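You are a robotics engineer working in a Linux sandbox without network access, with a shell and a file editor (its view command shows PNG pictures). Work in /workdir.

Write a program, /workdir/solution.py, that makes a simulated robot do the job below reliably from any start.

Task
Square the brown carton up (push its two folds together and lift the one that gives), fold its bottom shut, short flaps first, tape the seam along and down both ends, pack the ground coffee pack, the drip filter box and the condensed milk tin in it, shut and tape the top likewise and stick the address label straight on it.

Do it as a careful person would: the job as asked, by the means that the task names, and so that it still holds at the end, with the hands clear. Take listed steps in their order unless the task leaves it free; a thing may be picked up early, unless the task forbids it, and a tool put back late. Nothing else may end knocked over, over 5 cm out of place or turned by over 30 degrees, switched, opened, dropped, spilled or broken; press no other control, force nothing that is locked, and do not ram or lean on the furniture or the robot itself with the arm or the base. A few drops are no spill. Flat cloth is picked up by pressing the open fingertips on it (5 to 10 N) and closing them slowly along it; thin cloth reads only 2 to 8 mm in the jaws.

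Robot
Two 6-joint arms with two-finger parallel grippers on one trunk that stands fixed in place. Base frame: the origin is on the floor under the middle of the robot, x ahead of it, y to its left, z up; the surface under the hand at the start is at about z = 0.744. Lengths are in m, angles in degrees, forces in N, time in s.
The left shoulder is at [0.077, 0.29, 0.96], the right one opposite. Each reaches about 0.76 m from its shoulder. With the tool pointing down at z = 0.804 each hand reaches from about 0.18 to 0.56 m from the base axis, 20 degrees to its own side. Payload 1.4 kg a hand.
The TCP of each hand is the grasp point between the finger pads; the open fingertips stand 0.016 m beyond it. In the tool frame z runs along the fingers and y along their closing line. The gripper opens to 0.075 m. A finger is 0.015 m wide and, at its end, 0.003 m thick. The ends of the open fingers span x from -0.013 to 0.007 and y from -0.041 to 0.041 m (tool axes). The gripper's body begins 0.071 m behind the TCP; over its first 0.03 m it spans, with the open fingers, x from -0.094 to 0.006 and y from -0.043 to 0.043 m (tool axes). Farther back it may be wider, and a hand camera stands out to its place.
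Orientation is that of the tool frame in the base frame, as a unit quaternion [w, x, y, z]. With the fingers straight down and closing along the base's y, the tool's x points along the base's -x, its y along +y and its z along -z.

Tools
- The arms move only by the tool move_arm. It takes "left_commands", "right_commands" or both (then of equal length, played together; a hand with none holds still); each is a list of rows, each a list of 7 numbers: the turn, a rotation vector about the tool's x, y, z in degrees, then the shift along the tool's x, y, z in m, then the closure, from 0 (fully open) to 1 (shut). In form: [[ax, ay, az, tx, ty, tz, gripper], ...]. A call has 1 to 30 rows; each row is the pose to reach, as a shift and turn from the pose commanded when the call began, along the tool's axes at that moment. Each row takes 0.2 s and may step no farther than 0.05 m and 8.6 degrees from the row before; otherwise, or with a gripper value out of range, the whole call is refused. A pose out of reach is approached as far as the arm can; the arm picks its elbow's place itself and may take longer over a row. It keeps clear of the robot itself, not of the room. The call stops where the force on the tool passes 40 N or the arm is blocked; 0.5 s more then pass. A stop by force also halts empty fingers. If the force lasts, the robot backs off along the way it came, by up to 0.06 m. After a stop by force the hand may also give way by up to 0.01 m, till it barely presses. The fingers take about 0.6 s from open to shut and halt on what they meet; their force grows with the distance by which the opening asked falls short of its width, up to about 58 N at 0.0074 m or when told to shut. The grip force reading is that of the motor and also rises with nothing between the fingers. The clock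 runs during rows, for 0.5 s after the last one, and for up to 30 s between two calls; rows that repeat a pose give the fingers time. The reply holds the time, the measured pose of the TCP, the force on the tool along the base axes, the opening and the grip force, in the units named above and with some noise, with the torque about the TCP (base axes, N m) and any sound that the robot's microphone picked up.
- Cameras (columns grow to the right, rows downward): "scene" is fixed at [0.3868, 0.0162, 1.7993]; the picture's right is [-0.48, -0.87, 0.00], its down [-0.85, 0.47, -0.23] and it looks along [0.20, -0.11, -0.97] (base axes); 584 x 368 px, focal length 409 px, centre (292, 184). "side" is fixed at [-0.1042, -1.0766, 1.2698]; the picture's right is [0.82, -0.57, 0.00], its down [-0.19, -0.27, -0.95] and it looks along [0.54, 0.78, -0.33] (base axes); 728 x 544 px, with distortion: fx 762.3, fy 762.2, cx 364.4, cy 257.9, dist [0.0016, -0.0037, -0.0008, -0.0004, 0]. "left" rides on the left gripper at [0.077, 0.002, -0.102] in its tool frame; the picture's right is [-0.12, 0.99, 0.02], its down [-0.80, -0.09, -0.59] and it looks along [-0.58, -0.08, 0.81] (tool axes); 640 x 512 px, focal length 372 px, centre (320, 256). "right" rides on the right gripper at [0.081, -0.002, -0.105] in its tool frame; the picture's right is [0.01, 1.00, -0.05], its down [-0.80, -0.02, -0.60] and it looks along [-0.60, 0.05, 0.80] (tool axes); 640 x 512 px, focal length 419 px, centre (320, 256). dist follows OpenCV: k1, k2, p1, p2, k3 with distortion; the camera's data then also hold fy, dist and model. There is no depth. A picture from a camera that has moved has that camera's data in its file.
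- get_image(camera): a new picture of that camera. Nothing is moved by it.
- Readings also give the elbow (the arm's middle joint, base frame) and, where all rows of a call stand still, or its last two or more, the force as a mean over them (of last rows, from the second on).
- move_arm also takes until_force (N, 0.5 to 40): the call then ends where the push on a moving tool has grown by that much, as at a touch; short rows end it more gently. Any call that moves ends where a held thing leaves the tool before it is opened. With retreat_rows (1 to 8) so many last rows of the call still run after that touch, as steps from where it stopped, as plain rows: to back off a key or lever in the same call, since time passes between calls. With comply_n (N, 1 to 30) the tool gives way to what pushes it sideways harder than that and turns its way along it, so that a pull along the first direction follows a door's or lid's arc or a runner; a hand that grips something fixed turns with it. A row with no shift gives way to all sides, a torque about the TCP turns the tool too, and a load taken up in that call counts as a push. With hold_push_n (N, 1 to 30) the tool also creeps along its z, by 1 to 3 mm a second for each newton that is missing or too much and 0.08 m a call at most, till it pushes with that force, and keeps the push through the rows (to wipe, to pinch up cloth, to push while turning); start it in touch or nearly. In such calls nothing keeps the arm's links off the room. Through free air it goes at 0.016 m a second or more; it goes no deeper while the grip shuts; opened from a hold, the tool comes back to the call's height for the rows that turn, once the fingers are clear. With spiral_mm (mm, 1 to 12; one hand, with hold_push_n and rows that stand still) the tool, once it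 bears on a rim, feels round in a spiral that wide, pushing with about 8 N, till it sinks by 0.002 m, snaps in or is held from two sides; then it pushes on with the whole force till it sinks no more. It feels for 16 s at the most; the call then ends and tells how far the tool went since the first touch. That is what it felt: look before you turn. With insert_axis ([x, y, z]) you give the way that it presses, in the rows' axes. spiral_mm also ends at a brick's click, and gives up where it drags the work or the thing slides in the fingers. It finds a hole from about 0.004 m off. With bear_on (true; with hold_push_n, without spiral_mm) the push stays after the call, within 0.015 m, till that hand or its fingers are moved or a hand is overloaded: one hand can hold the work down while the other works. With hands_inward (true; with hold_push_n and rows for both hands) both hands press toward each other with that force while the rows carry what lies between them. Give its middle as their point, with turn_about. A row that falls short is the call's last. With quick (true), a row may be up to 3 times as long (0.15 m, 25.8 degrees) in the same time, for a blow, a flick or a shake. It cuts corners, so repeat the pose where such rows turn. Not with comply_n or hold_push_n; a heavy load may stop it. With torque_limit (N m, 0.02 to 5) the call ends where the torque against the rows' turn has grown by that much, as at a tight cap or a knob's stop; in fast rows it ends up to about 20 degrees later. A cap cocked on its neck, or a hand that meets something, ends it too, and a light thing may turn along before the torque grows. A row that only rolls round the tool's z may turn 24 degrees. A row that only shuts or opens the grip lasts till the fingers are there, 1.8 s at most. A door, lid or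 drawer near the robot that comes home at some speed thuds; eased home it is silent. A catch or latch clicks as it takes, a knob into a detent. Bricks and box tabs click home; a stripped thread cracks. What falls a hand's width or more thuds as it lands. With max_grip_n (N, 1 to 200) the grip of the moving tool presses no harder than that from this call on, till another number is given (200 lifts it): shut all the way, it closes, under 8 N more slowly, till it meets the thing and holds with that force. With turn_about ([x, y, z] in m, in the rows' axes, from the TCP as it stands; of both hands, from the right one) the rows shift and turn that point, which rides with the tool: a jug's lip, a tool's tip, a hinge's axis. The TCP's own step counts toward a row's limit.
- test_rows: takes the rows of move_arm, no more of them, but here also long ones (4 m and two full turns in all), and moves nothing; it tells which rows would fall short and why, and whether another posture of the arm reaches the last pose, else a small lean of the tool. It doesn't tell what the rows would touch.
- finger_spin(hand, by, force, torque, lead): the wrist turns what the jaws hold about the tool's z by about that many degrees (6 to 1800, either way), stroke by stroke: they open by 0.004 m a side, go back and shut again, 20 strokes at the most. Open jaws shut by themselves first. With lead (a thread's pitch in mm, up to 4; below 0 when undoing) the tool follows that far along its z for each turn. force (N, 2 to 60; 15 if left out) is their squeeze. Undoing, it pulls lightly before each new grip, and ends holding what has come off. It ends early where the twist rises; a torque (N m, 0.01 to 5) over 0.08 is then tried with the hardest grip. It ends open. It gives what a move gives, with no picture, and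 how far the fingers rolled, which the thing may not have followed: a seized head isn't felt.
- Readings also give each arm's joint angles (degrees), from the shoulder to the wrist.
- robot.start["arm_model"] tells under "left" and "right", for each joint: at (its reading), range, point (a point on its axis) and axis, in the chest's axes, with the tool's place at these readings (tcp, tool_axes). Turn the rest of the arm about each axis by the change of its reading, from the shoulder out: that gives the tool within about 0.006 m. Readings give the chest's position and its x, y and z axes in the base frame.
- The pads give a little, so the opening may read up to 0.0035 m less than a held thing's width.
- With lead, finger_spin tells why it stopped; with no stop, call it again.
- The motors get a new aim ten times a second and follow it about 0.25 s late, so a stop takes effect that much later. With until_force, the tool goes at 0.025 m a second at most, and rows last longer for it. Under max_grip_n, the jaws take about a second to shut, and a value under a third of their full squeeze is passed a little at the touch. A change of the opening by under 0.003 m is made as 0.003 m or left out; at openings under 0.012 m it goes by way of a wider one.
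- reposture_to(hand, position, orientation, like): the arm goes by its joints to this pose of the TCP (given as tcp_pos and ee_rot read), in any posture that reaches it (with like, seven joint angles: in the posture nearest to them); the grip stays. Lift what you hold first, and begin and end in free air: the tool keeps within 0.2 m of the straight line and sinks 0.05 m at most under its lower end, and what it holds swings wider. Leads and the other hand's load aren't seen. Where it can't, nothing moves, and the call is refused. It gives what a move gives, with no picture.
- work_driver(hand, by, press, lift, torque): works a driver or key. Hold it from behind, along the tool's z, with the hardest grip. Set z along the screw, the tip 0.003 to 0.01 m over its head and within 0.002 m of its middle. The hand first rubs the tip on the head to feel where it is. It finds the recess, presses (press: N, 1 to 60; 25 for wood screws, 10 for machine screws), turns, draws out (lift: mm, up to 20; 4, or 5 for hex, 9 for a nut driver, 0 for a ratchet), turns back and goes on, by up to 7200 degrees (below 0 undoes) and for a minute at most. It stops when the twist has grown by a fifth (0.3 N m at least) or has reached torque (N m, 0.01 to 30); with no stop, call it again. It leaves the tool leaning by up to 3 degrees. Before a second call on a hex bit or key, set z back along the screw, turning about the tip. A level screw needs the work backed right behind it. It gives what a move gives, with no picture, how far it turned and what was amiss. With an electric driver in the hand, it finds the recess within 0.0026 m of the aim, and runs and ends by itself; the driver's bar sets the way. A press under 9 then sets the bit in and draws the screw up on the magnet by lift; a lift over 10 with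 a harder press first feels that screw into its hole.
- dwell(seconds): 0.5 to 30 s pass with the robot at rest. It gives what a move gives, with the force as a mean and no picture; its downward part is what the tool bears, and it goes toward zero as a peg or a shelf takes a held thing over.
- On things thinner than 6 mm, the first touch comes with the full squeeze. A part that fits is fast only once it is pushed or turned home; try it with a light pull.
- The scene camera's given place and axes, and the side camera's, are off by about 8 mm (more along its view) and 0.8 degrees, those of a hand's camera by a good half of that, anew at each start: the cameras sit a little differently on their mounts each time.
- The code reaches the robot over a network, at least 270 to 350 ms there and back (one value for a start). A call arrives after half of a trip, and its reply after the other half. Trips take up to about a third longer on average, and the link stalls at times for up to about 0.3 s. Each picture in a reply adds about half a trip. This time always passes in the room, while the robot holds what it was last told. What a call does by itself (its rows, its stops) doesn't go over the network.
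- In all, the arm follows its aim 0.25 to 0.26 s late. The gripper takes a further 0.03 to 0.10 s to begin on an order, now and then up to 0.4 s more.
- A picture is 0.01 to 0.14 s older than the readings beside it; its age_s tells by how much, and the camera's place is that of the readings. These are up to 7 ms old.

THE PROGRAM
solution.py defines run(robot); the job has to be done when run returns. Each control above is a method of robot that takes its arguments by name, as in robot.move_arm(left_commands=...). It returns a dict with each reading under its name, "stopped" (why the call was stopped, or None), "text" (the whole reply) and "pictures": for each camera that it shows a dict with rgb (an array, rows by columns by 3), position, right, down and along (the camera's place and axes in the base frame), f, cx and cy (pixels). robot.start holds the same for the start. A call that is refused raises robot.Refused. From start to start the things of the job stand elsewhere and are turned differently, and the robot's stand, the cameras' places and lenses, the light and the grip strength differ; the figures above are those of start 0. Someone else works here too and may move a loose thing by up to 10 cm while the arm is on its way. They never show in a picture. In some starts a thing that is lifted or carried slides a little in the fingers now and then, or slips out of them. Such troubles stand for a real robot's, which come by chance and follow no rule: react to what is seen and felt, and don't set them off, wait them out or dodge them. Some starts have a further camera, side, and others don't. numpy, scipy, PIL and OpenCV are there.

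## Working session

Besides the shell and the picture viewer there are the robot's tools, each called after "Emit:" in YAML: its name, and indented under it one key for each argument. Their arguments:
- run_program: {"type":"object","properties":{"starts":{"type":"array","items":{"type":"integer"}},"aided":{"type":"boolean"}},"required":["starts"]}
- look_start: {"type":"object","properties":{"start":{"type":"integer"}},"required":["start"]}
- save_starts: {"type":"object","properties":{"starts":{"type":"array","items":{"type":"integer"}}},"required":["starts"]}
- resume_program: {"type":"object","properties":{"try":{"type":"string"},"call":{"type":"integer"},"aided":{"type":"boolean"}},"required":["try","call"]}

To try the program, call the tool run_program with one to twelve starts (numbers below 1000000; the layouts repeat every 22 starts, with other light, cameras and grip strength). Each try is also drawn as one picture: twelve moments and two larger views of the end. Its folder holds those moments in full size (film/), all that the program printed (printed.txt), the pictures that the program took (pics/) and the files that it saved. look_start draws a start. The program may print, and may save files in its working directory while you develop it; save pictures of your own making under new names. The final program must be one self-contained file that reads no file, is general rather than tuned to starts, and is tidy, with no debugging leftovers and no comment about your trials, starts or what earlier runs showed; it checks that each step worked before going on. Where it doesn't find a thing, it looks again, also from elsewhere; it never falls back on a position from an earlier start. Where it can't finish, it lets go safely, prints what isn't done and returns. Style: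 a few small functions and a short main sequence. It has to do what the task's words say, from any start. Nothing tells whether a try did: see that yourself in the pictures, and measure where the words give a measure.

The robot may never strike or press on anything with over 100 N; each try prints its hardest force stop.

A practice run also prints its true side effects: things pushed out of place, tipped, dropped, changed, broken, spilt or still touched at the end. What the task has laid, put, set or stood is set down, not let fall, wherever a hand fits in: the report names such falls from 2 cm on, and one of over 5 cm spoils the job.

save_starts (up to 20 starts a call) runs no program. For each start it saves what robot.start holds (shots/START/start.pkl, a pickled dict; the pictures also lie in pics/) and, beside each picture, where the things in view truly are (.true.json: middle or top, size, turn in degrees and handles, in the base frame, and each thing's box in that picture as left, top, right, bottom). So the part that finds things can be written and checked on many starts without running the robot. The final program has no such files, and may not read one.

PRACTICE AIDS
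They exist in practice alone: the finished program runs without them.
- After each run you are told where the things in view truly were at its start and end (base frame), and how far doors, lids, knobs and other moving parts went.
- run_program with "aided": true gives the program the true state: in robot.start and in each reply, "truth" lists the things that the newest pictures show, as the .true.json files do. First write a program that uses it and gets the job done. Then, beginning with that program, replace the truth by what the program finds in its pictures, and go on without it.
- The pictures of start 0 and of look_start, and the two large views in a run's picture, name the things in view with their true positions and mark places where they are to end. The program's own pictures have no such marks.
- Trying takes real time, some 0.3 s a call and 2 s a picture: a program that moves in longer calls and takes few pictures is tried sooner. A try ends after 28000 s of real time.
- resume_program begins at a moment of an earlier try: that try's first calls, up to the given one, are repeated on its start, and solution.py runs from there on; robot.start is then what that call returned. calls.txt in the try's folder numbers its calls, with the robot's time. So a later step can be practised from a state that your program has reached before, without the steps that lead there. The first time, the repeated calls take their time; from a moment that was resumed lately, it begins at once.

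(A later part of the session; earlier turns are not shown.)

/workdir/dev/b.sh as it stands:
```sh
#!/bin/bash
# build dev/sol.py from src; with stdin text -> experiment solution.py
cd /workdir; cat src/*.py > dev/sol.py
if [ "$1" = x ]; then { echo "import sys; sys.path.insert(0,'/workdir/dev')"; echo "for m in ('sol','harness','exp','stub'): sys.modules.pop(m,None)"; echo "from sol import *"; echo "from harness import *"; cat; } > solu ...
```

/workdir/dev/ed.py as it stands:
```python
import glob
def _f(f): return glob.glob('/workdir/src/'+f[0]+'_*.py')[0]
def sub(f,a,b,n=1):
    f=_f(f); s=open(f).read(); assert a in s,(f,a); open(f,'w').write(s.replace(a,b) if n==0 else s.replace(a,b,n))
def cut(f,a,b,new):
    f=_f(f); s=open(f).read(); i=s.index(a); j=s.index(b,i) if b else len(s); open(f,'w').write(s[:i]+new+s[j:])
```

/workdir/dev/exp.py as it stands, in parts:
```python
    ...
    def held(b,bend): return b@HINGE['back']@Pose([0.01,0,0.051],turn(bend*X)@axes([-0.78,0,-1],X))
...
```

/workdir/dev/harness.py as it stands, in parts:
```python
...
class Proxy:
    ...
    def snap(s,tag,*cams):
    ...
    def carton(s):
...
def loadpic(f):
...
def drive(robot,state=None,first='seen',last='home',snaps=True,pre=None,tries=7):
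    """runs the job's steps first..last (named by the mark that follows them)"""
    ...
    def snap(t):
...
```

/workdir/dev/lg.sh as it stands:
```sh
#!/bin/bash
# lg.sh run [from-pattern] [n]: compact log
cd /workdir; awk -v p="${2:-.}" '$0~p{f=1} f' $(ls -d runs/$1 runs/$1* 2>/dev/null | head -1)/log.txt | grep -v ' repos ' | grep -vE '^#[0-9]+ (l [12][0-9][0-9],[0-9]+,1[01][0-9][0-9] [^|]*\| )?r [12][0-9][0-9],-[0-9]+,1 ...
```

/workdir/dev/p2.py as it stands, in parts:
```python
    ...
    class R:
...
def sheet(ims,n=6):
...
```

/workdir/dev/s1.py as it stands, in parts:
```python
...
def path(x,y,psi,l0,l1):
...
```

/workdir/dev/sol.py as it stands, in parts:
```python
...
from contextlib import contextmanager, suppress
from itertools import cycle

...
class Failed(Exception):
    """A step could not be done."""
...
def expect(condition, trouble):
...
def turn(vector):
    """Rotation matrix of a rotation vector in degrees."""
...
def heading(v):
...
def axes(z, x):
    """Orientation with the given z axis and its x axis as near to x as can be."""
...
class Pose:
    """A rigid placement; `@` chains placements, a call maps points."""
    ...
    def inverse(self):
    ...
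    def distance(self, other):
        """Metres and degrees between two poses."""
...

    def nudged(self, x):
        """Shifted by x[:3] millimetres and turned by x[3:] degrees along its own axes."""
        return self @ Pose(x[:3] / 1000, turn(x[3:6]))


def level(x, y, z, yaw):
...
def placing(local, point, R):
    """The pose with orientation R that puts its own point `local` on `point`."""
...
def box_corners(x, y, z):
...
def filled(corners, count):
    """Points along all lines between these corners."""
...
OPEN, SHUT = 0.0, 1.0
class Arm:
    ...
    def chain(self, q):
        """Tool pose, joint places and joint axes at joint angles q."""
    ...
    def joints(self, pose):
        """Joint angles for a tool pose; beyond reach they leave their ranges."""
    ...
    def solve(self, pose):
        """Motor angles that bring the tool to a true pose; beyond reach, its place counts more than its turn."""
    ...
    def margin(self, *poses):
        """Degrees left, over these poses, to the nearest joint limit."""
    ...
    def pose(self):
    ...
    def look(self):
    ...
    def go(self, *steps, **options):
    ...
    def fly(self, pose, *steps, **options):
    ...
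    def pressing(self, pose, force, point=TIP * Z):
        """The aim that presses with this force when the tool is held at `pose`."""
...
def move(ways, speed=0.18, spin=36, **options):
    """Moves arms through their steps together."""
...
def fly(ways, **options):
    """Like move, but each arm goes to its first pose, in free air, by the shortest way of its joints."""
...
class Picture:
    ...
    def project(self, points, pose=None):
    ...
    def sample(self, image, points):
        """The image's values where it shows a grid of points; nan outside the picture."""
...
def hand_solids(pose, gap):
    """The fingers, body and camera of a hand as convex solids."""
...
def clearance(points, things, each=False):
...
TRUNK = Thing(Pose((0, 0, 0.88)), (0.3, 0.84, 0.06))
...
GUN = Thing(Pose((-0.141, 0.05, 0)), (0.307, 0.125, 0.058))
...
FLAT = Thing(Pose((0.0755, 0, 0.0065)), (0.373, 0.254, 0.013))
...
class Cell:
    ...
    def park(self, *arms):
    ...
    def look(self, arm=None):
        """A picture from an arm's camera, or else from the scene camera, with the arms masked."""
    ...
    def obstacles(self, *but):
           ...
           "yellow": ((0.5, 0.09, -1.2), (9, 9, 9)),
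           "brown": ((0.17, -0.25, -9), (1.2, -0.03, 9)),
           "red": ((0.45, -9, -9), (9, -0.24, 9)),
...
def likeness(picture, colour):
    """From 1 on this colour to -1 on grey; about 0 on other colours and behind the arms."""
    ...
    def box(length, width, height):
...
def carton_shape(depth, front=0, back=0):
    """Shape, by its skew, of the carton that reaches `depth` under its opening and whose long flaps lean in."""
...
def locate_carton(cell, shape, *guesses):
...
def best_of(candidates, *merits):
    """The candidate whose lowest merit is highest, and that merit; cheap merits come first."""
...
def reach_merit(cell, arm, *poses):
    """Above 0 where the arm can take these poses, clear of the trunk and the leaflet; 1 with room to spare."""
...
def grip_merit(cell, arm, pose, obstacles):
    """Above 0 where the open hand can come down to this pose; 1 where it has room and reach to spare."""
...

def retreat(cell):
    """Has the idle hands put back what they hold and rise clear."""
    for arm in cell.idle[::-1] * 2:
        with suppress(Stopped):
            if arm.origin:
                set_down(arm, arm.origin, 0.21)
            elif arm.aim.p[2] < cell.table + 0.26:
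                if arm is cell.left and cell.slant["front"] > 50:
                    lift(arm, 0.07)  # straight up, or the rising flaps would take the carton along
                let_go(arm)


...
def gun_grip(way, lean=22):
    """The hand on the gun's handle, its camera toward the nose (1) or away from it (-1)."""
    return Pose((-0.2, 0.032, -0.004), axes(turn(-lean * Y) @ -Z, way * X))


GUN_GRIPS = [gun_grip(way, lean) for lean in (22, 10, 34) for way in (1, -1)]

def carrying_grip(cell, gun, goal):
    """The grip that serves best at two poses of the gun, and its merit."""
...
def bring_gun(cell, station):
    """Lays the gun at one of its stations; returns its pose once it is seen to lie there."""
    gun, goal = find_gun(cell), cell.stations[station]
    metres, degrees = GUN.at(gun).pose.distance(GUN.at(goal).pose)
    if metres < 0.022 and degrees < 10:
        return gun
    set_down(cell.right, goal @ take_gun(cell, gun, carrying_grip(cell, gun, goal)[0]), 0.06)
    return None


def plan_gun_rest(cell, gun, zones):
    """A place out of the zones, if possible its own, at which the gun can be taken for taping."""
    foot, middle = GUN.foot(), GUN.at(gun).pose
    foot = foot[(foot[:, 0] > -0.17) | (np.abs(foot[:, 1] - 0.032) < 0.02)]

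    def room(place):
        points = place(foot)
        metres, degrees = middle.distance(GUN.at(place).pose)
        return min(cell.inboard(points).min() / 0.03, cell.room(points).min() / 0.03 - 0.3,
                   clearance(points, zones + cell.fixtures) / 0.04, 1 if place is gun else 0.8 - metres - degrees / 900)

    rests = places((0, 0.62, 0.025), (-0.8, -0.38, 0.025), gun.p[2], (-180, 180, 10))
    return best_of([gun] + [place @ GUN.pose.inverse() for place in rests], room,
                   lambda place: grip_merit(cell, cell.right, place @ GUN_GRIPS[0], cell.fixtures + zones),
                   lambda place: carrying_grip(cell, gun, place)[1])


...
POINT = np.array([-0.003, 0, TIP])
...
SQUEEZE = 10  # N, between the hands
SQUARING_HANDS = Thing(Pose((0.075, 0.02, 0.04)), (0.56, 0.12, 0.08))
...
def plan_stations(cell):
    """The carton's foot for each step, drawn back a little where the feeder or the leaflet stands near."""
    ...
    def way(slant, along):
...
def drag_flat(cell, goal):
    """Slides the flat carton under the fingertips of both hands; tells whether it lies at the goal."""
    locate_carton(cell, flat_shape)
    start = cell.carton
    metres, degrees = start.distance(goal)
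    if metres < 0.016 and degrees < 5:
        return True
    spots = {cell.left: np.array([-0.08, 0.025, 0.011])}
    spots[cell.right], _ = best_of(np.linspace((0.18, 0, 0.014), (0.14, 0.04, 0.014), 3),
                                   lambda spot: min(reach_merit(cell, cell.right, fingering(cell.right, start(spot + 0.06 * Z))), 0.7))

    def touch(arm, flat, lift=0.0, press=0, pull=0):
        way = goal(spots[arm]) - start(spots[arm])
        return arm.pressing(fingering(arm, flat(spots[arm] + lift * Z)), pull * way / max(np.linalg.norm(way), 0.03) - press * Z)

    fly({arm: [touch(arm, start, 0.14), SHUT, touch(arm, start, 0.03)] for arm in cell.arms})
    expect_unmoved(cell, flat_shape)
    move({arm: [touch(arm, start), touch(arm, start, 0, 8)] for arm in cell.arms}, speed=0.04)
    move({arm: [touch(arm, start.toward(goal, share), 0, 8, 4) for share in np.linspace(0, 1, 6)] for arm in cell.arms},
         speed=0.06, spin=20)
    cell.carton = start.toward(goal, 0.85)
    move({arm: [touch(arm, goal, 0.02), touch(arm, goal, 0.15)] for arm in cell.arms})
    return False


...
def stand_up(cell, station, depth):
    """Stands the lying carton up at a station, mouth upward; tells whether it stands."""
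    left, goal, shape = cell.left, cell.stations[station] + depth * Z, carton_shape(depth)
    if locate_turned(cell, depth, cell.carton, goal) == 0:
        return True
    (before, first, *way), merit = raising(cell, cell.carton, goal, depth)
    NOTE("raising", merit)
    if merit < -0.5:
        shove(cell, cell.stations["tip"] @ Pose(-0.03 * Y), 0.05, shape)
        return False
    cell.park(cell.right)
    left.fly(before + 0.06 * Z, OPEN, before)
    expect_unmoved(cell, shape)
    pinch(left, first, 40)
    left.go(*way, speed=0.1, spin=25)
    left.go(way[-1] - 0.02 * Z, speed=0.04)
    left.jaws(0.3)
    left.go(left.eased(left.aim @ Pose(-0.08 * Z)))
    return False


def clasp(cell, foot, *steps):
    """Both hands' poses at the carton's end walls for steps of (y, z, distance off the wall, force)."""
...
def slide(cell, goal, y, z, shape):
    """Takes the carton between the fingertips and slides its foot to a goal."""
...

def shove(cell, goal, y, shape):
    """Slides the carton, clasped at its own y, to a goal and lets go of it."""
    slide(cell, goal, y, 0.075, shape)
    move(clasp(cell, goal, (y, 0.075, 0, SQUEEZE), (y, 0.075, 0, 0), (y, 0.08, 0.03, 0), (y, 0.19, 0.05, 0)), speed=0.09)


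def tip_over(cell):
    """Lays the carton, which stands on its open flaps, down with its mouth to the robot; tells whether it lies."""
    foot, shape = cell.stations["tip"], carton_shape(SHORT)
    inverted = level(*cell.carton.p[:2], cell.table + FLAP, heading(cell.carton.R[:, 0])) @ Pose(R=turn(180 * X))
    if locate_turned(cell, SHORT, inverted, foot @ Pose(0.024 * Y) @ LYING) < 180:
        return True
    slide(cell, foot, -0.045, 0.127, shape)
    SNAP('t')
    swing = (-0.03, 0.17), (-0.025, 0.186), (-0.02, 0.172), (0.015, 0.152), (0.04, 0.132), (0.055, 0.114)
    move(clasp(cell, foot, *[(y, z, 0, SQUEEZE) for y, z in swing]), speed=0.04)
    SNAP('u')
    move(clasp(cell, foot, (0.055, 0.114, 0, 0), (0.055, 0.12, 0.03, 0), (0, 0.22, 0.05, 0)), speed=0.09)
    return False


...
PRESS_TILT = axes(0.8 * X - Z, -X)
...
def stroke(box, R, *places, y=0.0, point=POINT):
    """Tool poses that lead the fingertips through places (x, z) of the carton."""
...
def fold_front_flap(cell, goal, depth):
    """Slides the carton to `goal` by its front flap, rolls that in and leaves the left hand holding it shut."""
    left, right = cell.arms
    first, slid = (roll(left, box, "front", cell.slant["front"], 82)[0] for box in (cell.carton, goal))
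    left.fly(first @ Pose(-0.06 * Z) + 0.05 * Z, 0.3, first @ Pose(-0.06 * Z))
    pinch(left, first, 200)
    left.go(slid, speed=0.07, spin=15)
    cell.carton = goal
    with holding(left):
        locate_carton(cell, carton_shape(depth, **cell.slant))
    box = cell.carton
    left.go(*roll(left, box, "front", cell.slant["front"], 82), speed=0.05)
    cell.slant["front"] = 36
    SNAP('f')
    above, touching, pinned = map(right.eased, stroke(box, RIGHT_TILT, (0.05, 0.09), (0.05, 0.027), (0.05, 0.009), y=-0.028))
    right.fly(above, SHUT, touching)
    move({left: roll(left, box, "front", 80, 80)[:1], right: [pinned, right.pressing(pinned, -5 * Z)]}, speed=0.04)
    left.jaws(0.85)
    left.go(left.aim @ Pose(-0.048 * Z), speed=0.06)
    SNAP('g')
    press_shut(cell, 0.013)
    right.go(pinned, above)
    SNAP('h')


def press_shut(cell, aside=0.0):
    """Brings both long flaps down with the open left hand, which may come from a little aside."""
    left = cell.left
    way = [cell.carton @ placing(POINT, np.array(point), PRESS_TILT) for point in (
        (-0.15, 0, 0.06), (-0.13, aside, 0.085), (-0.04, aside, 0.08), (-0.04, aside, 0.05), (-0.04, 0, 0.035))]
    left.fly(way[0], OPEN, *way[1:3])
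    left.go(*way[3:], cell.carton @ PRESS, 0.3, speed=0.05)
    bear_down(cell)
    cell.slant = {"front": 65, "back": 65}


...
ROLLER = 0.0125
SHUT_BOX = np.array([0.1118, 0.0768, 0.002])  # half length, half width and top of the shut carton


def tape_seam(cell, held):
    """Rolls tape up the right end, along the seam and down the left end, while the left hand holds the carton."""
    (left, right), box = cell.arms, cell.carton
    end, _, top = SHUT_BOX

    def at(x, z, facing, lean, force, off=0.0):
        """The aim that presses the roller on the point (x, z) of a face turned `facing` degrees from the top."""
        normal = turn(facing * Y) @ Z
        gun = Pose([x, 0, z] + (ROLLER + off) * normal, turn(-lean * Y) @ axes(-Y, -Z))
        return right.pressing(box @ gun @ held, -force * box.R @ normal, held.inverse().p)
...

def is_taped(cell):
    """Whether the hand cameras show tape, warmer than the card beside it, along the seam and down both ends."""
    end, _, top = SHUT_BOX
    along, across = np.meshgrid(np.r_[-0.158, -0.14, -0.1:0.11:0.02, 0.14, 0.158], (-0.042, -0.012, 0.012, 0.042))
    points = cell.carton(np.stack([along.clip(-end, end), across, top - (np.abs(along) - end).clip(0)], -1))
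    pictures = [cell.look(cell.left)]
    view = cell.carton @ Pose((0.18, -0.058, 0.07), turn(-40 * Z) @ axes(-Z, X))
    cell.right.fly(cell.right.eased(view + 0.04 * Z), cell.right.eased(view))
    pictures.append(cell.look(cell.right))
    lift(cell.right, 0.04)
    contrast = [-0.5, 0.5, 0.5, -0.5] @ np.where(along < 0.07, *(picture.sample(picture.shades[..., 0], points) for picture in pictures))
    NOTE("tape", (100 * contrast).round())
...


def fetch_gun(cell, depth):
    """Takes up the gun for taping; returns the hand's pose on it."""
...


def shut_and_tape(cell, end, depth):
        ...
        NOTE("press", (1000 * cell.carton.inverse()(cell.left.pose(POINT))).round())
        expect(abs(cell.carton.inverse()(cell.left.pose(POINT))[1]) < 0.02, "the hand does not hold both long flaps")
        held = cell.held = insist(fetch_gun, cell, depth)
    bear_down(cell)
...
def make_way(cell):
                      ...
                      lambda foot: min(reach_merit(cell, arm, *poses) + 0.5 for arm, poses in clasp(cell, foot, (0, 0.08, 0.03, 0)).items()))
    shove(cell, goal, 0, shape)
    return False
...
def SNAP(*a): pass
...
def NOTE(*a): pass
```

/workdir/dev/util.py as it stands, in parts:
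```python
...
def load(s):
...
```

```bash
cd /workdir
python3 - <<'E'
import sys; sys.path.insert(0,'dev')
from ed import *
sub('j','''    left.go(left.aim @ Pose(-0.048 * Z), speed=0.06)
''','''    left.go(left.aim @ Pose(-0.048 * Z), left.aim @ Pose(-0.06 * Z) + 0.07 * Z, speed=0.06)
''')
sub('j','''(-0.15, 0, 0.06), (-0.13, aside, 0.085), (-0.04, aside, 0.08), (-0.04, aside, 0.05), (-0.04, 0, 0.035))]
    left.fly(way[0], OPEN, *way[1:3])
    left.go(*way[3:], cell.carton''','''(-0.13, aside, 0.095), (-0.04, aside, 0.08), (-0.04, aside, 0.05), (-0.04, 0, 0.035))]
    left.fly(way[0], OPEN, way[1])
    left.go(*way[2:], cell.carton''')
E
dev/b.sh x <<'E'
def ts(cell,held):
    import sol
    (left, right), box = cell.arms, cell.carton
    end, _, top = SHUT_BOX
    def at(x, z, facing, lean, force, off=0.0):
        normal = turn(facing * Y) @ Z
        gun = Pose([x, 0, z] + (ROLLER + off) * normal, turn(-lean * Y) @ axes(-Y, -Z))
        return right.pressing(box @ gun @ held, -force * box.R @ normal, held.inverse().p)
    right.fly(at(end, 0.06, 90, 15, 0, 0.08))
    for z,off in ((.06,.08),(.04,.03),(.0,.03),(-.072,.03)):
        right.go(at(end,z,90,15,0,off)); sol.SNAP('i'); cell.robot.snap('G','left','scene','right')
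    raise Failed('x')
def run(robot):
    import sol
    sol.shut=lambda *a:None; sol.tape_seam=ts
    drive(robot,state=('077_start62',238),first='bottom',last='bottom',snaps='ijln',tries=1)
E
```

```text
(no output)
```

Emit:
resume_program:
  try: "077_start62"
  call: 238
  aided: true

```text
start 62: the program ran to its end; ended at 493 s after 37 calls; force stops 0; side effects: parcel back bottom is still touched; parcel front bottom is still touched; parcel gun is still touched; picture: runs/080_start62/film.png
truly, at the start (base frame, m): brown carton middle [0.459, -0.114, 0.733], turned -81.0 degrees; ground coffee pack middle [0.484, 0.262, 0.752], turned 146.0 degrees; brown carton inside top [0.415, -0.121, 0.809], turned -81.0 degrees; drip filter box middle [0.456, 0.131, 0.763], turned -86.0 degrees; condensed milk tin middle [0.604, 0.228, 0.758], turned -127.0 degrees; address label middle [0.674, 0.119, 0.806], turned -95.0 degrees; brown carton left bottom flap middle [0.37, -0.092, 0.739], turned to 0.0 degrees (shut 90.0, open 0.0); brown carton front bottom flap middle [0.371, -0.128, 0.733], turned to 0.0 degrees (shut 90.0, open 0.0); brown carton left wall middle [0.454, -0.079, 0.739], turned to 2.0 degrees (shut 90.0, open 0.0); brown carton back bottom flap middle [0.394, -0.276, 0.742], turned to 0.0 degrees (shut 90.0, open 0.0); brown carton right bottom flap middle [0.403, -0.31, 0.735], turned to -0.0 degrees (shut 90.0, open 0.0); brown carton back wall middle [0.482, -0.262, 0.742], turned to 178.0 degrees (shut 90.0, open 0.0); brown carton left top flap middle [0.538, -0.067, 0.739], turned to 0.0 degrees (shut 90.0, open 0.0); brown carton right wall middle [0.487, -0.297, 0.735], turned to 2.0 degrees (shut 90.0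, open 0.0); brown carton front top flap middle [0.547, -0.101, 0.733], turned to 0.0 degrees (shut 90.0, open 0.0); brown carton back top flap middle [0.569, -0.249, 0.742], turned to 0.0 degrees (shut 90.0, open 0.0)
truly, at the end (base frame, m): brown carton middle [0.375, -0.277, 0.857], turned -49.0 degrees; ground coffee pack middle [0.484, 0.262, 0.752], turned 146.0 degrees; brown carton inside top [0.433, -0.226, 0.902], turned -49.0 degrees; drip filter box middle [0.456, 0.131, 0.763], turned -86.0 degrees; condensed milk tin middle [0.604, 0.228, 0.758], turned -127.0 degrees; address label middle [0.674, 0.119, 0.806], turned -95.0 degrees; brown carton left bottom flap middle [0.385, -0.174, 0.904], turned to 90.0 degrees (shut 90.0, open 0.0); brown carton back bottom flap middle [0.466, -0.205, 0.908], turned to 90.2 degrees (shut 90.0, open 0.0); brown carton front bottom flap middle [0.404, -0.251, 0.908], turned to 90.3 degrees (shut 90.0, open 0.0); red tape gun middle [0.541, -0.351, 1.0], turned -35.0 degrees; brown carton left wall middle [0.361, -0.144, 0.857], turned to 87.4 degrees (shut 90.0, open 0.0); brown carton back wall middle [0.495, -0.18, 0.857], turned to 92.6 degrees (shut 90.0, open 0.0); brown carton right bottom flap middle [0.485, -0.282, 0.904], turned to 90.0 degrees (shut 90.0, open 0.0); brown carton left top flap middle [0.361, -0.144, 0.772], turned to 0.0 degrees (shut 90.0, open 0.0); brown carton right wall middle [0.509, -0.312, 0.857], turned to 87.4 degrees (shut 90.0, open 0.0); brown carton back top flap middle [0.497, -0.178, 0.769], turned to -4.3 degrees (shut 90.0, open 0.0)
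truly, parts that move: brown carton left bottom flap turns from 90 (shut) to 0 (open) degrees: 0 at the start, 0 to 90 on the way, 90 at the end; brown carton front bottom flap turns from 90 (shut) to 0 (open) degrees: 0 at the start, 0 to 90.3 on the way, 90.3 at the end; brown carton left wall turns from 90 (shut) to 0 (open) degrees: 2 at the start, 2 to 87.4 on the way, 87.4 at the end; brown carton back bottom flap turns from 90 (shut) to 0 (open) degrees: 0 at the start, 0 to 90.3 on the way, 90.2 at the end; brown carton right bottom flap turns from 90 (shut) to 0 (open) degrees: -0 at the start, -0 to 90 on the way, 90 at the end; brown carton back wall turns from 90 (shut) to 0 (open) degrees: 178 at the start, 92.6 to 178 on the way, 92.6 at the end; brown carton left top flap turns from 90 (shut) to 0 (open) degrees: 0 at the start, 0 to 0 on the way, 0 at the end; brown carton right wall turns from 90 (shut) to 0 (open) degrees: 2 at the start, 2 to 87.4 on the way, 87.4 at the end
FAILED x
```

```bash
cd /workdir/dev && python3 ro.py '080*'; cd ..; grep roller runs/080*/log.txt; python3 dev/mont.py 080 3 420 '*_G_left*' "$(ls runs/080*/ | grep G_scene.png | sed -n 2p | cut -c1-9)*" "$(ls runs/080*/ | grep G_right.png | sed -n 2p| cut -c1-9)*"
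```

```text
080:62 i 198,5,74 ln15 cant4 w87 | i 150,8,52 ln15 cant4 w87 | i 149,7,12 ln15 cant4 w87 | i 152,9,-57 ln16 cant4 w87 |
      roller 210,3,67 axis 0,-57,-1 lean 17 gun err 9,-7,2
      roller 154,0,43 axis 1,-57,0 lean 15 gun err 13,-5,5
      roller 153,-2,1 axis 0,-57,0 lean 15 gun err 13,-4,6
      roller 151,-5,-70 axis 0,-57,1 lean 15 gun err 16,-1,9
/workdir/runs/080_start62 6
```

View /workdir/pics/m.png

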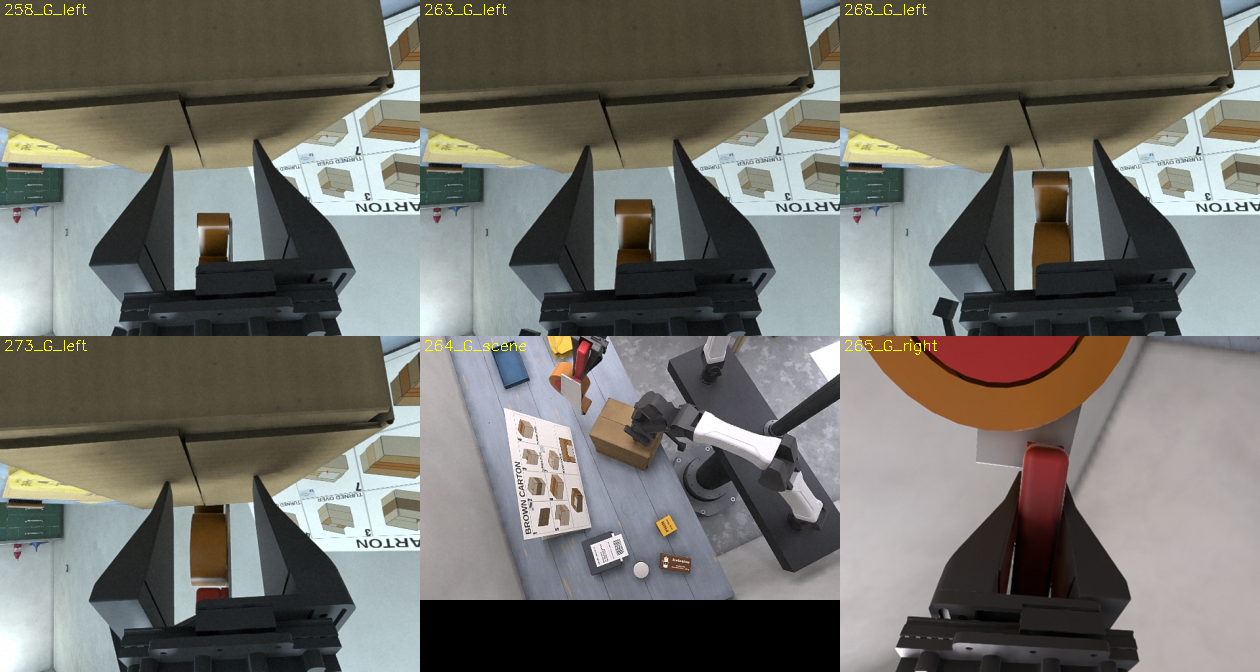

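```bash
cd /workdir/dev && cat > t2.py <<'E'
from p2 import *
ims=[]
for f in sorted(glob.glob('/workdir/runs/080*/*_G_left.pkl'))[:3]+glob.glob('/workdir/runs/078*/233_G_left.pkl'):
    p,c,T=loadpic(f); B=c.carton
    g=B(np.mgrid[-0.11:0.1101:0.001,-0.08:0.0801:0.001,0.002:1].T[0])
    ims.append(np.uint8(np.nan_to_num(p.sample(p.rgb*(1-.5*p.hidden[...,None]),g)).clip(0,255))[...,::-1])
    if hasattr(c,'held'):
        gun=c.right.pose@c.held.inverse()
        grid=np.mgrid[-0.12:0.1001:0.001,0:1,-0.08:0.0801:0.001].T[:,0]
        ims.append(np.uint8(np.nan_to_num(p.sample(p.rgb*(1-.5*p.hidden[...,None]),gun(grid))).clip(0,255))[...,::-1])
        s=p.sample(p.shades,gun(grid))[:,95:125].mean(1)
        print(I(100*s[30:130:5,0]),'\n',I(100*s[30:130:5,1]),'\n',I(100*s[30:130:5,2]), gun.R[:,2]@B.R)
sheet([cv2.resize(i,None,fx=1.4,fy=1.4) for i in ims],4)
E
python3 t2.py
```

```text
15,15,15,15,15,13,40,138,143,144,141,146,141,120,42,26,17,17,17,17 
 -6,-6,-5,-5,-6,-6,-7,16,17,17,16,18,16,7,-9,-9,-6,-5,-5,-6 
 19,20,19,20,21,-45,-22,-92,-88,-86,-83,-81,-75,-66,-8,25,21,23,22,21 [ 0.004 -1.    -0.01 ]
15,15,15,15,15,39,122,137,142,148,146,148,143,64,35,21,17,17,17,17 
 -5,-6,-5,-6,-6,-6,9,15,15,18,16,17,15,-7,-9,-6,-6,-6,-5,-5 
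 9,8,8,7,-49,-51,-100,-95,-97,-96,-93,-90,-85,-40,2,-1,9,9,8,9 [ 0.011 -1.     0.002]
16,16,16,16,27,41,110,127,138,144,148,150,140,79,57,20,17,18,18,18 
 -5,-6,-6,-6,-5,-6,5,10,14,15,16,18,13,-6,-8,-5,-5,-5,-6,-5 
 16,15,15,15,-43,-26,-80,-84,-85,-87,-86,-80,-74,-45,-20,6,14,13,13,12 [ 0.002 -1.     0.008]
```

View /workdir/pics/m.png

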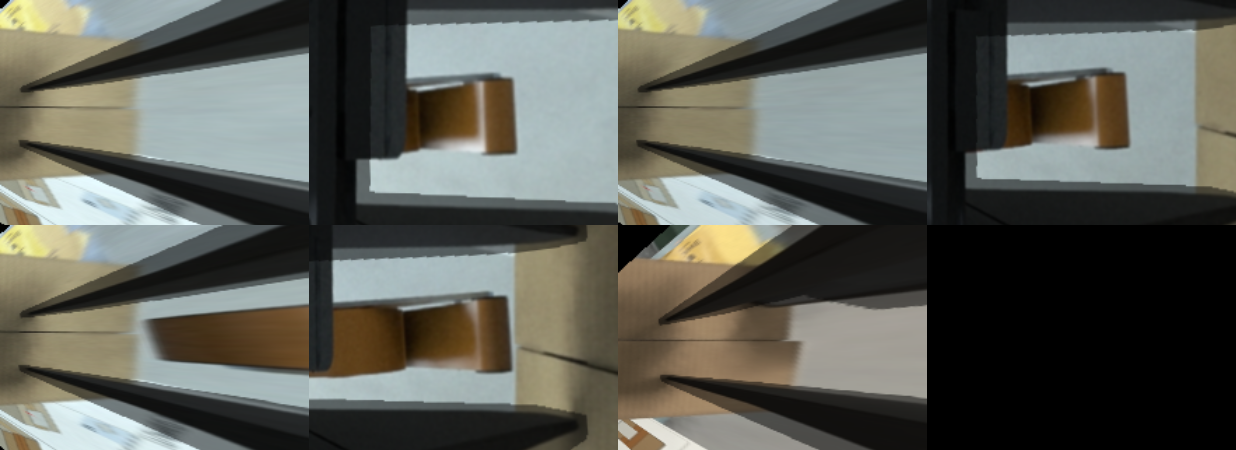

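```bash
cd /workdir/dev && cat > e1.py <<'E'
from ed import *
sub('g','''           "brown": (''','''           "tape": ((0.9, -0.05, -9), (9, 9, 0)),
           "brown": (''')
cut('k','def tape_seam(','def is_taped(','''def rolling(cell, held, x, z, facing, lean, force=0, off=0.0):
    """The aim that presses the roller on the point (x, z) of a face turned `facing` degrees from the top."""
    normal = turn(facing * Y) @ Z
    gun = Pose([x, 0, z] + (ROLLER + off) * normal, turn(-lean * Y) @ axes(-Y, -Z))
    return cell.right.pressing(cell.carton @ gun @ held, -force * cell.carton.R @ normal, held.inverse().p)


def best_shift(picture, *marks):
    """The shift, in pixels, that makes the most of marks: pairs of an image and the points where it should be high."""
    shifts = np.mgrid[-60:61, -40:41].reshape(2, -1, 1)
    score = sum(ndimage.map_coordinates(image, picture.project(points).T[::-1, None] + shifts, order=1).mean(1)
                for image, points in marks)
    NOTE("shift", score.max(), shifts[::-1, score.argmax(), 0])
    return shifts[::-1, score.argmax(), 0], score.max()


def sight_roller(cell, held):
    """The gun droops in the jaws; returns the hand's pose on it as the left camera shows the roller over the seam."""
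    cell.right.go(rolling(cell, held, END, TOP, 0, 15, off=0.035))
    picture, box, gun = cell.look(cell.left), cell.carton, cell.right.pose @ held.inverse()
    card, tape, across = likeness(picture, "card"), likeness(picture, "tape"), np.linspace(-0.022, 0.022, 12)
    line = cv2.morphologyEx(picture.shades[..., 2], cv2.MORPH_BLACKHAT, np.ones((1, 7))).clip(0, 0.4) * (1 - picture.hidden)
    seam, _ = best_shift(picture, (5 * line, box(np.linspace((0, 0, TOP), (END, 0, TOP), 20))),
                         *[(-side * card, box(box_corners((END,), across, TOP + side * np.r_[0.002, 0.005, 0.008]))) for side in (-1, 1)])
    roller, score = best_shift(picture, (tape, gun(box_corners((-0.02, -0.01, 0, 0.005, 0.01), (0,), across))),
                               (-tape, gun(box_corners((0.015, 0.02), (0,), across))),
                               (-tape, gun(box_corners((-0.01, 0, 0.01), (0,), (-0.031, -0.028, -0.026, 0.026, 0.028, 0.031)))))
    expect(score > 1.5, "the gun has slid in the fingers")
    along, _, aside = gun.R.T @ picture.pose.R[:, :2] @ (roller - seam) * picture.pose.inverse()(gun.p)[2] / picture.f
    NOTE("sight", along, aside)
    return Pose(held.p - along * X, turn(np.degrees(aside / -held.p[0]) * Y) @ held.R)


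def tape_seam(cell, held):
    """Rolls tape up the right end, along the seam and down the left end, while the left hand holds the carton."""
    (left, right), box, at = cell.arms, cell.carton, partial(rolling, cell, held)

    def roller():
        return box.inverse()((right.pose @ held.inverse()).p)

    def feel(x, z, facing, lean):
        """Sets the roller on a face; returns how far before its expected place that was met."""
        right.go(at(x, z, facing, lean), at(x, z, facing, lean, 6), speed=0.035)
        NOTE("feel", facing, (1000 * roller()).round())
        return np.clip((roller() - [x, 0, z]) @ turn(facing * Y) @ Z - ROLLER, -0.012, 0.003)

    right.go(at(END, 0.03, 90, 15, off=0.03), at(END, -0.07, 90, 15, off=0.025), speed=0.1)
    off = feel(END, -0.07, 90, 15)
    SNAP('i')
    right.go(at(END, -0.07, 90, 15, 6, off), at(END, -0.012, 90, 15, 6, off),
             *[at(END, TOP, facing, 15, 1, off * facing / 90) for facing in (90, 60, 30, 0)], speed=0.035)
    off = feel(END - 0.008, TOP, 0, 15)
    right.go(at(END - 0.01, TOP, 0, 15, 7, off), at(0.025, TOP, 0, 5, 7, off), speed=0.035)
    SNAP('j')
    expect(roller()[0] < 0.052, "the gun's roller is caught")
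    hold = box @ placing(POINT, np.array([-0.06, 0.055, TOP]), axes(turn(-52 * Z) @ turn(-68 * Y) @ -Z, -Z))
    left.go(*stroke(box, PRESS_TILT, (-0.04, 0.004), (-0.07, 0.03)), SHUT, hold + 0.03 * Z, speed=0.1)
    left.go(hold, left.pressing(hold, -15 * Z), speed=0.05)
    SNAP('k')
    right.go(at(-0.04, TOP, 0, 35, 7, off), at(0.01 - END, TOP, 0, 52, 7, off), speed=0.035, spin=20)
    SNAP('l')
    expect(roller()[0] < 0.035 - END, "the gun's roller is caught")
    right.go(at(-END, TOP, 0, 53, 3), at(-END - 0.03, TOP, 0, 53), at(-END, -0.028, -90, 53, off=0.018), speed=0.035)
    off = feel(-END, -0.028, -90, 53)
    right.go(at(-END, -0.028, -90, 53, 5, off), at(-END, -0.07, -90, 53, 5, off), speed=0.035)
    SNAP('n')
    right.go(at(-END, -0.072, -90, 45, 4, off), at(-END, -0.072, -90, 40), speed=0.05, spin=15)
    right.go(at(-END, -0.06, -90, 35, off=0.04), at(-END, 0.06, -90, 25, off=0.06), speed=0.08, spin=20)
    SNAP('o')
    left.go(hold, hold + 0.04 * Z + 0.05 * box.R[:, 1])
    cell.park(left)


def run_gun(cell, held):
    """Tapes the seam and, however that went, brings the gun out the way it came in."""
    right, outside = cell.right, rolling(cell, held, END, 0.06, 90, 15, off=0.08)
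    right.fly(outside)
    try:
        held = cell.held = sight_roller(cell, held)
        tape_seam(cell, held)
    finally:
        x = cell.carton.inverse()((right.pose @ held.inverse()).p)[0]
        right.go(rolling(cell, held, x, TOP, 0, 20, off=0.05), rolling(cell, held, 0.1, TOP, 0, 15, off=0.07), outside)


''')
sub('k','SHUT_BOX = np.array([0.1118, 0.0768, 0.002])  # half length, half width and top of the shut carton','END, TOP = 0.1118, 0.002  # the shut carton\'s outer faces')
sub('k','''    end, _, top = SHUT_BOX
''','')
sub('k','np.stack([along.clip(-end, end), across, top - (np.abs(along) - end).clip(0)], -1)','np.stack([along.clip(-END, END), across, TOP - (np.abs(along) - END).clip(0)], -1)')
sub('k','''        expect(abs(cell.carton.inverse()(cell.left.pose(POINT))[1]) < 0.02, "the hand does not hold both long flaps")
        held = cell.held = insist''','''        expect(holds_shut(cell), "the hand does not hold both long flaps")
        held = insist''')
sub('k','''    tape_seam(cell, held)
    set_down''','''    run_gun(cell, held)
    set_down''')
sub('k','def fetch_gun(','''def holds_shut(cell):
    """Whether the left fingers straddle the seam and their camera shows no flap standing up beside them."""
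    picture = cell.look(cell.left)
    beside = cell.carton([box_corners((-0.1,), (0.035 * side, 0.05 * side), (0.04, 0.05)) for side in (-1, 1)])
    return (abs(cell.carton.inverse()(cell.left.pose(POINT))[1]) < 0.02
            and not (picture.sample(likeness(picture, "card"), beside) > 0).all(1).any())


def fetch_gun(''')
sub('a','from itertools import cycle','from functools import partial\nfrom itertools import cycle')
cut('j','''    locate_carton(cell, carton_shape(depth, **cell.slant))
    if cell.slant["front"] < 50:''',None,'''    shape, station = carton_shape(depth, **cell.slant), cell.stations["tape " + end]
    locate_carton(cell, shape)
    if cell.slant["front"] < 50:
        fold_front_flap(cell, station + depth * Z, depth)
        return
    if not cell.carton.is_near(station + depth * Z, 0.03, 7):
        shove(cell, station, 0, depth - 0.04, shape)
        locate_carton(cell, shape)
    press_shut(cell)


''')
sub('a','''    def nudged(''','''    def is_near(self, other, metres, degrees):
        return np.less(self.distance(other), (metres, degrees)).all()

    def nudged(''')
sub('i','''    metres, degrees = start.distance(goal)
    if metres < 0.016 and degrees < 5:
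''','''    if start.is_near(goal, 0.016, 5):
''')
sub('h','''    metres, degrees = GUN.at(gun).pose.distance(GUN.at(goal).pose)
    if metres < 0.022 and degrees < 10:
''','''    if GUN.at(gun).pose.is_near(GUN.at(goal).pose, 0.022, 10):
''')
cut('i','def shove(','def tip_over(','''def shove(cell, goal, y, z, shape):
    """Slides the carton, clasped at its own y and a height z, to a goal and lets go of it."""
    slide(cell, goal, y, z, shape)
    move(clasp(cell, goal, (y, z, 0, SQUEEZE), (y, z, 0, 0), (y, z + 0.005, 0.03, 0), (y, z + 0.11, 0.05, 0)), speed=0.09)


''')
sub('i','Pose(-0.03 * Y), 0.05, shape)','Pose(-0.03 * Y), 0.05, 0.075, shape)')
sub('n','shove(cell, goal, 0, shape)','shove(cell, goal, 0, 0.075, shape)')
sub('h','''            retreat(cell)
    raise Failed(reason)''','''            retreat(cell)
            if any(arm.origin for arm in cell.idle):
                break
    raise Failed(reason)''')
E
python3 e1.py; cat final.py; cd ..; dev/b.sh; cd dev; cat > t2.py <<'E'
from p2 import *
import sol
sol.NOTE=lambda *a:print(*a,end='; ')
for f in sorted(glob.glob('/workdir/runs/080*/*_G_left.pkl'))[:3]:
    p,c,T=loadpic(f); c.right.go=lambda *a:0
    h=sight_roller(c,c.held); print(I(c.carton.inverse()((c.right.pose@h.inverse()).p)*1000),holds_shut(c))
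for f in sorted(glob.glob('/workdir/runs/078*/*_G_left.pkl')):
    p,c,T=loadpic(f); print(holds_shut(c))
E
python3 t2.py
```

```text
import glob,re
s=''.join(open(f).read() for f in sorted(glob.glob('/workdir/src/*.py')) if 'z_dev' not in f)
s=re.sub(r'^ *(SNAP|MARK|SEEN|CLOSE|NOTE)\(.*\n','',s,flags=re.M).replace('cell.held = ','')
s=re.sub(r'\b(quality|merit)_\b','_',s)
open('/workdir/solution.py','w').write(s.rstrip()+'\n'); compile(s,'s','exec'); print(s.count('\n'),'lines')
shift 2.7804017 [-12 -23]; shift 2.4951873 [ -3 -11]; sight -0.011965233695796268 -0.008984468113791838; 206,11,79 True
shift 2.8516152 [-12 -23]; shift 2.5200849 [  1 -10]; sight -0.011638835030847549 -0.011318950575218641; 151,11,54 True
shift 2.2781773 [29 10]; shift 2.1722417 [ 2 -8]; sight 0.01699141742147576 0.024317942645466776; 157,-29,-13 True
False
True
True
```

```bash
cd /workdir/dev && cat > e1.py <<'E'
from ed import *
cut('k','    line = cv2.morph','    roller, score =','''    line = cv2.morphologyEx(picture.shades[..., 2], cv2.MORPH_BLACKHAT, np.ones((1, 7))).clip(0, 0.4)
    seam, _ = best_shift(picture, (card * (1 + 5 * line), box(np.linspace((-0.02, 0, TOP), (END, 0, TOP), 20))),
                         *[(-side * card, box(box_corners((END,), across, TOP + side * np.r_[0.002, 0.005, 0.008]))) for side in (-1, 1)])
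''')
E
python3 e1.py; cd ..; dev/b.sh; cd dev; python3 t2.py | head -3; cat > g1.py <<'E'
from p2 import *
ims=[]
for s in (13,8,10,5):
    c,T,pic=pickle.load(open('/workdir/dev/lay.pkl','rb'))[s]
    zones=plan_stations(c); sq=[z.at(level(0.43,-0.13,c.table,-95)) for z in (FLAT,SQUARING_HANDS)]
    Z_=[*zones,*sq,c.things['carton']]; home=c.stations['gun home']
    r,m=plan_gun_rest(c,home,Z_)
    print(s,'home',I([*GUN.at(home).pose.p[:2]*1000,heading(home.R[:,0])]),m,[round(grip_merit(c,c.right,home@g,c.obstacles('gun')),2) for g in GUN_GRIPS],[I(c.right.joints(home@g)) for g in GUN_GRIPS],round(grip_merit(c,c.right,r@GUN_GRIPS[0],c.fixtures+Z_),2))
    ims.append(top(c,pic,[GUN.at(r),TRUNK,c.things['carton']]))
sheet([cv2.resize(i,None,fx=1.5,fy=1.5) for i in ims],2)
E
OMP_NUM_THREADS=1 python3 g1.py
```

```text
shift 3.7652507 [-12 -23]; shift 2.4951873 [ -3 -11]; sight -0.011965233695796268 -0.008984468113791838; 206,11,79 True
shift 3.8117828 [-12 -23]; shift 2.5200849 [  1 -10]; sight -0.011638835030847549 -0.011318950575218641; 151,11,54 True
shift 2.6132407 [-20 -49]; shift 2.1722417 [ 2 -8]; sight -0.036532590917654637 -0.018141445843826744; 143,13,37 True
13 home 158,-570,-57 -1.0354435672153008 [np.float64(-1.7), np.float64(-1.6), np.float64(-2.13), np.float64(-1.04), np.float64(-1.31), np.float64(-1.41)] ['-92,12,172,-22,78,148', '-80,9,154,-4,82,-21', '-86,8,162,2,85,152', '-76,16,143,12,87,-19', '-99,32,178,-57,68,144', '-84,7,165,-23,76,-22'] -0.72
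8 home 660,-493,-6 -0.10758187274694594 [np.float64(-3.99), np.float64(-1.33), np.float64(-4.0), np.float64(-3.24), np.float64(-4.06), np.float64(-0.11)] ['-24,56,80,23,83,163', '-21,78,29,53,84,-14', '-23,64,59,48,87,163', '-20,95,-7,82,87,-14', '-25,53,94,0,79,164', '-22,61,66,21,81,-14'] 0.05
10 home 478,-335,-6 0.16200378550643607 [np.float64(-5.18), 1, np.float64(-5.2), 1, np.float64(-5.18), 1] ['-8,25,146,-13,89,178', '-8,29,124,5,89,-2', '-8,25,134,10,90,178', '-7,36,110,24,90,-2', '-8,31,155,-40,89,178', '-8,25,138,-16,89,-2'] 0.2
5 home 197,-504,-13 0.7413907282745107 [np.float64(0.07), 1, np.float64(0.34), np.float64(0.98), np.float64(-0.15), np.float64(0.68)] ['-98,15,157,6,68,96', '-75,7,152,10,71,-60', '-89,10,155,13,80,105', '-67,11,146,17,82,-53', '-106,24,156,2,56,87', '-84,7,156,4,58,-67'] 1
```

View /workdir/pics/m.png

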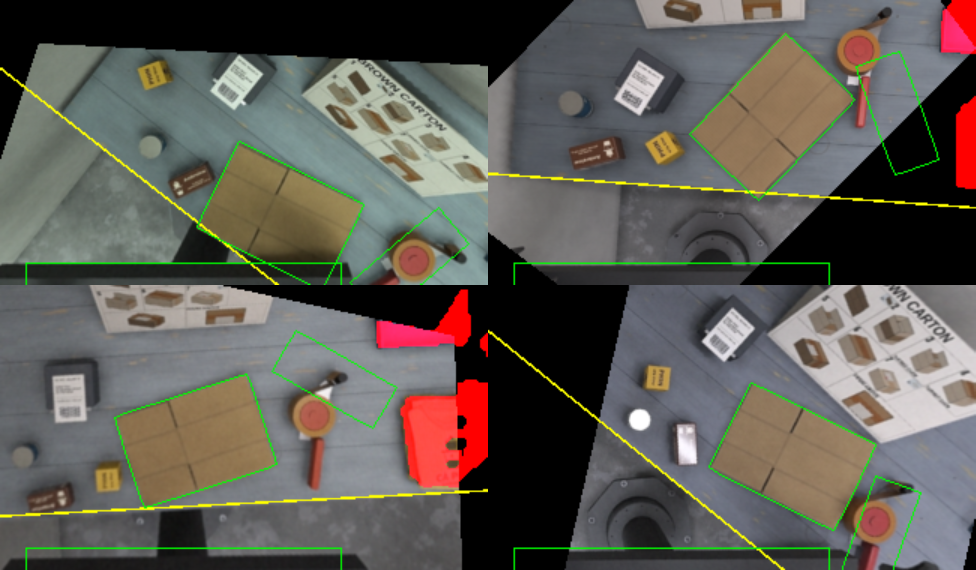

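```bash
cd /workdir && W=130 dev/lg.sh 077_start57 'MARK seen' 19; W=130 dev/lg.sh 072_start8 'MARK seen' 19 | grep -E "SEEN|CLOSE|OOR"; cd dev; cat > g2.py <<'E'
from p2 import *
c=pickle.loads(pickle.load(open('/workdir/runs/077_start57/st/state_seen.pkl','rb'))['cell'])
home=c.stations['gun home']; a=c.right
for lean in (22,10,0,-8):
  for way in (1,-1):
    for dyaw in (0,15,25,40):
        m=GUN.at(home).pose; g=Pose(m.p,turn(dyaw*Z)@m.R)@GUN.pose.inverse()@gun_grip(way,lean); r=a.chain(a.solve(g))[0]
        print(lean,way,dyaw,round(a.margin(g)),round(reach_merit(c,a,g,g@HOVER),2),min(round(1000*clearance(filled(s,7),[TRUNK])) for s in hand_solids(r,.075)),end=' | ')
    print()
print(I(c.edge.p*1000),heading(c.edge.R[:,0]),[I(t.pose.p*1000) for t in c.fixtures])
E
python3 g2.py; ls ../runs/077_start57 | grep -E '^05[0-2].*png'; cd ..; python3 dev/mont.py 077_start57 2 500 '050_p*' '052_p*'
```

```text
MARK seen 76
  SEEN red ta 137,-575 -58  q=0.87 err 1,-2/0
#81 r 85,-521,867 d=0,7,0/1 F=1,0,2 g=75
#83 r 86,-527,807 d=1,1,0/0 F=1,0,2 g=75
  CLOSE -5,6 1 q=0.85
#85 r 88,-524,762 d=1,4,-1/1 F=-1,0,1 g=75
#86 r 88,-527,762 d=1,1,-1/0 F=-1,2,2 g=22
#87 r 88,-527,762 d=1,1,-1/0 F=0,2,2 g=22
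#88 r 89,-533,824 d=2,-6,2/1 F=-1,1,-6 g=22
#89 r 163,-569,824 d=-1,-4,3/1 F=-2,3,-4 g=22
#90 r 163,-566,789 d=-1,-1,3/1 F=0,0,-2 g=22
#91 r 164,-569,764 d=0,-4,3/1 F=-1,0,-3 g=22
#92 r 162,-568,761 d=-2,-4,-1/1 F=0,1,1 g=75
#93 r 168,-564,926 d=0,-6,0/2 F=0,0,-2 g=75
  SEEN red ta 150,-634 -121  q=0.83 err 1,-3/0
  SEEN ground 361,-32 114 106,49,41 q=0.85 err 2,-1/-1 true 108,52,39
#103 l 351,-20,876 d=-6,4,0/2 F=0,-1,1 g=75
#105 l 355,-25,816 d=-2,-1,0/1 F=0,0,2 g=75
#106 l 358,-26,816 d=0,-3,1/1 F=-4,4,1 g=75
  SEEN red ta 663,-493 -6  q=0.84 err 4,1/0 old
  CLOSE 8,-4 0 q=0.80
  SEEN red ta 546,-607 25  q=0.91 err 2,0/2 old
  SEEN drip f 452,8 122 60,59,73 q=0.90 err 1,3/0 true 60,60,71
  CLOSE 0,-3 2 q=0.77
22 1 0 -17 -1.58 0 | 22 1 15 6 0.26 10 | 22 1 25 18 1 37 | 22 1 40 34 1 85 | 
22 -1 0 23 -1.6 4 | 22 -1 15 28 0.09 33 | 22 -1 25 32 1 63 | 22 -1 40 39 1 91 | 
10 1 0 -22 -2.02 15 | 10 1 15 -1 -0.29 28 | 10 1 25 11 0.71 48 | 10 1 40 27 1 78 | 
10 -1 0 33 -0.68 11 | 10 -1 15 36 1.0 45 | 10 -1 25 39 1 72 | 10 -1 40 43 1 93 | 
0 1 0 -26 -2.4 21 | 0 1 15 -7 -0.77 39 | 0 1 25 5 0.2 50 | 0 1 40 21 1 76 | 
0 -1 0 43 0.43 29 | 0 -1 15 44 1 59 | 0 -1 25 45 1 83 | 0 -1 40 47 1 95 | 
-8 1 0 -30 -2.76 28 | -8 1 15 -12 -1.26 41 | -8 1 25 0 -0.32 52 | -8 1 40 16 1.0 76 | 
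-8 -1 0 50 1 41 | -8 -1 15 51 1 68 | -8 -1 25 51 1 88 | -8 -1 40 51 1 97 | 
142,-170,738 -38.0 ['0,0,880', '830,384,1238', '497,-523,870']
050_p_scene.png
051_p_left.png
052_p_right.png
/workdir/runs/077_start57 2
```

View /workdir/pics/m.png

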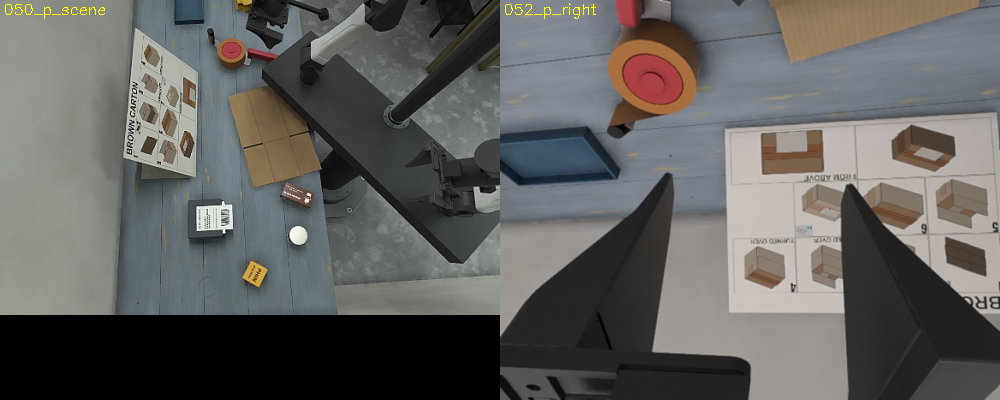

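```bash
cd /workdir/dev && cat > e1.py <<'E'
from ed import *
sub('h','return Pose((-0.2, 0.032, -0.004), axes','return Pose((-0.2 if lean > 15 else -0.208, 0.032, -0.004), axes')
sub('h','for lean in (22, 10, 34) for','for lean in (22, 10, 34, 0) for')
sub('h','''    return best_of([gun] + [place @''','''    slack = max(0.7 - carrying_grip(cell, gun, gun)[1], 0)
    return best_of([gun] + [place @''')
sub('h','carrying_grip(cell, gun, place)[1])','carrying_grip(cell, gun, place)[1] + slack)')
E
python3 e1.py; cd ..; dev/b.sh x <<'E'
def run(robot): drive(robot,snaps='qsAcehijlntuvx',tries=4)
E
cd dev; OMP_NUM_THREADS=1 python3 dry2.py 8 13 10 9 2>&1 | cut -c1-400
```

```text
multiprocessing.pool.RemoteTraceback: 
"""
Traceback (most recent call last):
  File "/workdir/dev/dry2.py", line 69, in go
    else: insist(step,c,*args)
          ~~~~~~^^^^^^^^^^^^^^
  File "/workdir/dev/sol.py", line 1127, in insist
    if done := step(cell, *args):
               ~~~~^^^^^^^^^^^^^
  File "/workdir/dev/sol.py", line 1749, in shut_and_tape
    expect(holds_shut(cell), "the hand does not hold both long flaps")
           ~~~~~~~~~~^^^^^^
  File "/workdir/dev/sol.py", line 1731, in holds_shut
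    and not (picture.sample(likeness(picture, "card"), beside) > 0).all(1).any())
             ~~~~~~~~~~~~~~^^^^^^^^^^^^^^^^^^^^^^^^^^^^^^^^^^^
  File "/workdir/dev/dry2.py", line 16, in sample
    def sample(s,im,P): return np.array([0,1,1,0.])[:,None]+0*P[...,0]
                               ~~~~~~~~~~~~~~~~~~~~~~~~~~~~^~~~~~~~~~~
ValueError: operands could not be broadcast together with shapes (4,1) (2,4) 
"""

The above exception was the direct cause of the following exception:

Traceback (most recent call last):
  File "/workdir/dev/dry2.py", line 76, in <module>
    for r in Pool(2).map(go,[int(x) for x in sys.argv[1:]] or list(pickle.load(open('/workdir/dev/lay.pkl','rb')))): print(r)
             ~~~~~~~~~~~^^^^^^^^^^^^^^^^^^^^^^^^^^^^^^^^^^^^^^^^^^^^^^^^^^^^^^^^^^^^^^^^^^^^^^^^^^^^^^^^^^^^^^^^^^^
ValueError: operands could not be broadcast together with shapes (4,1) (2,4) 
```

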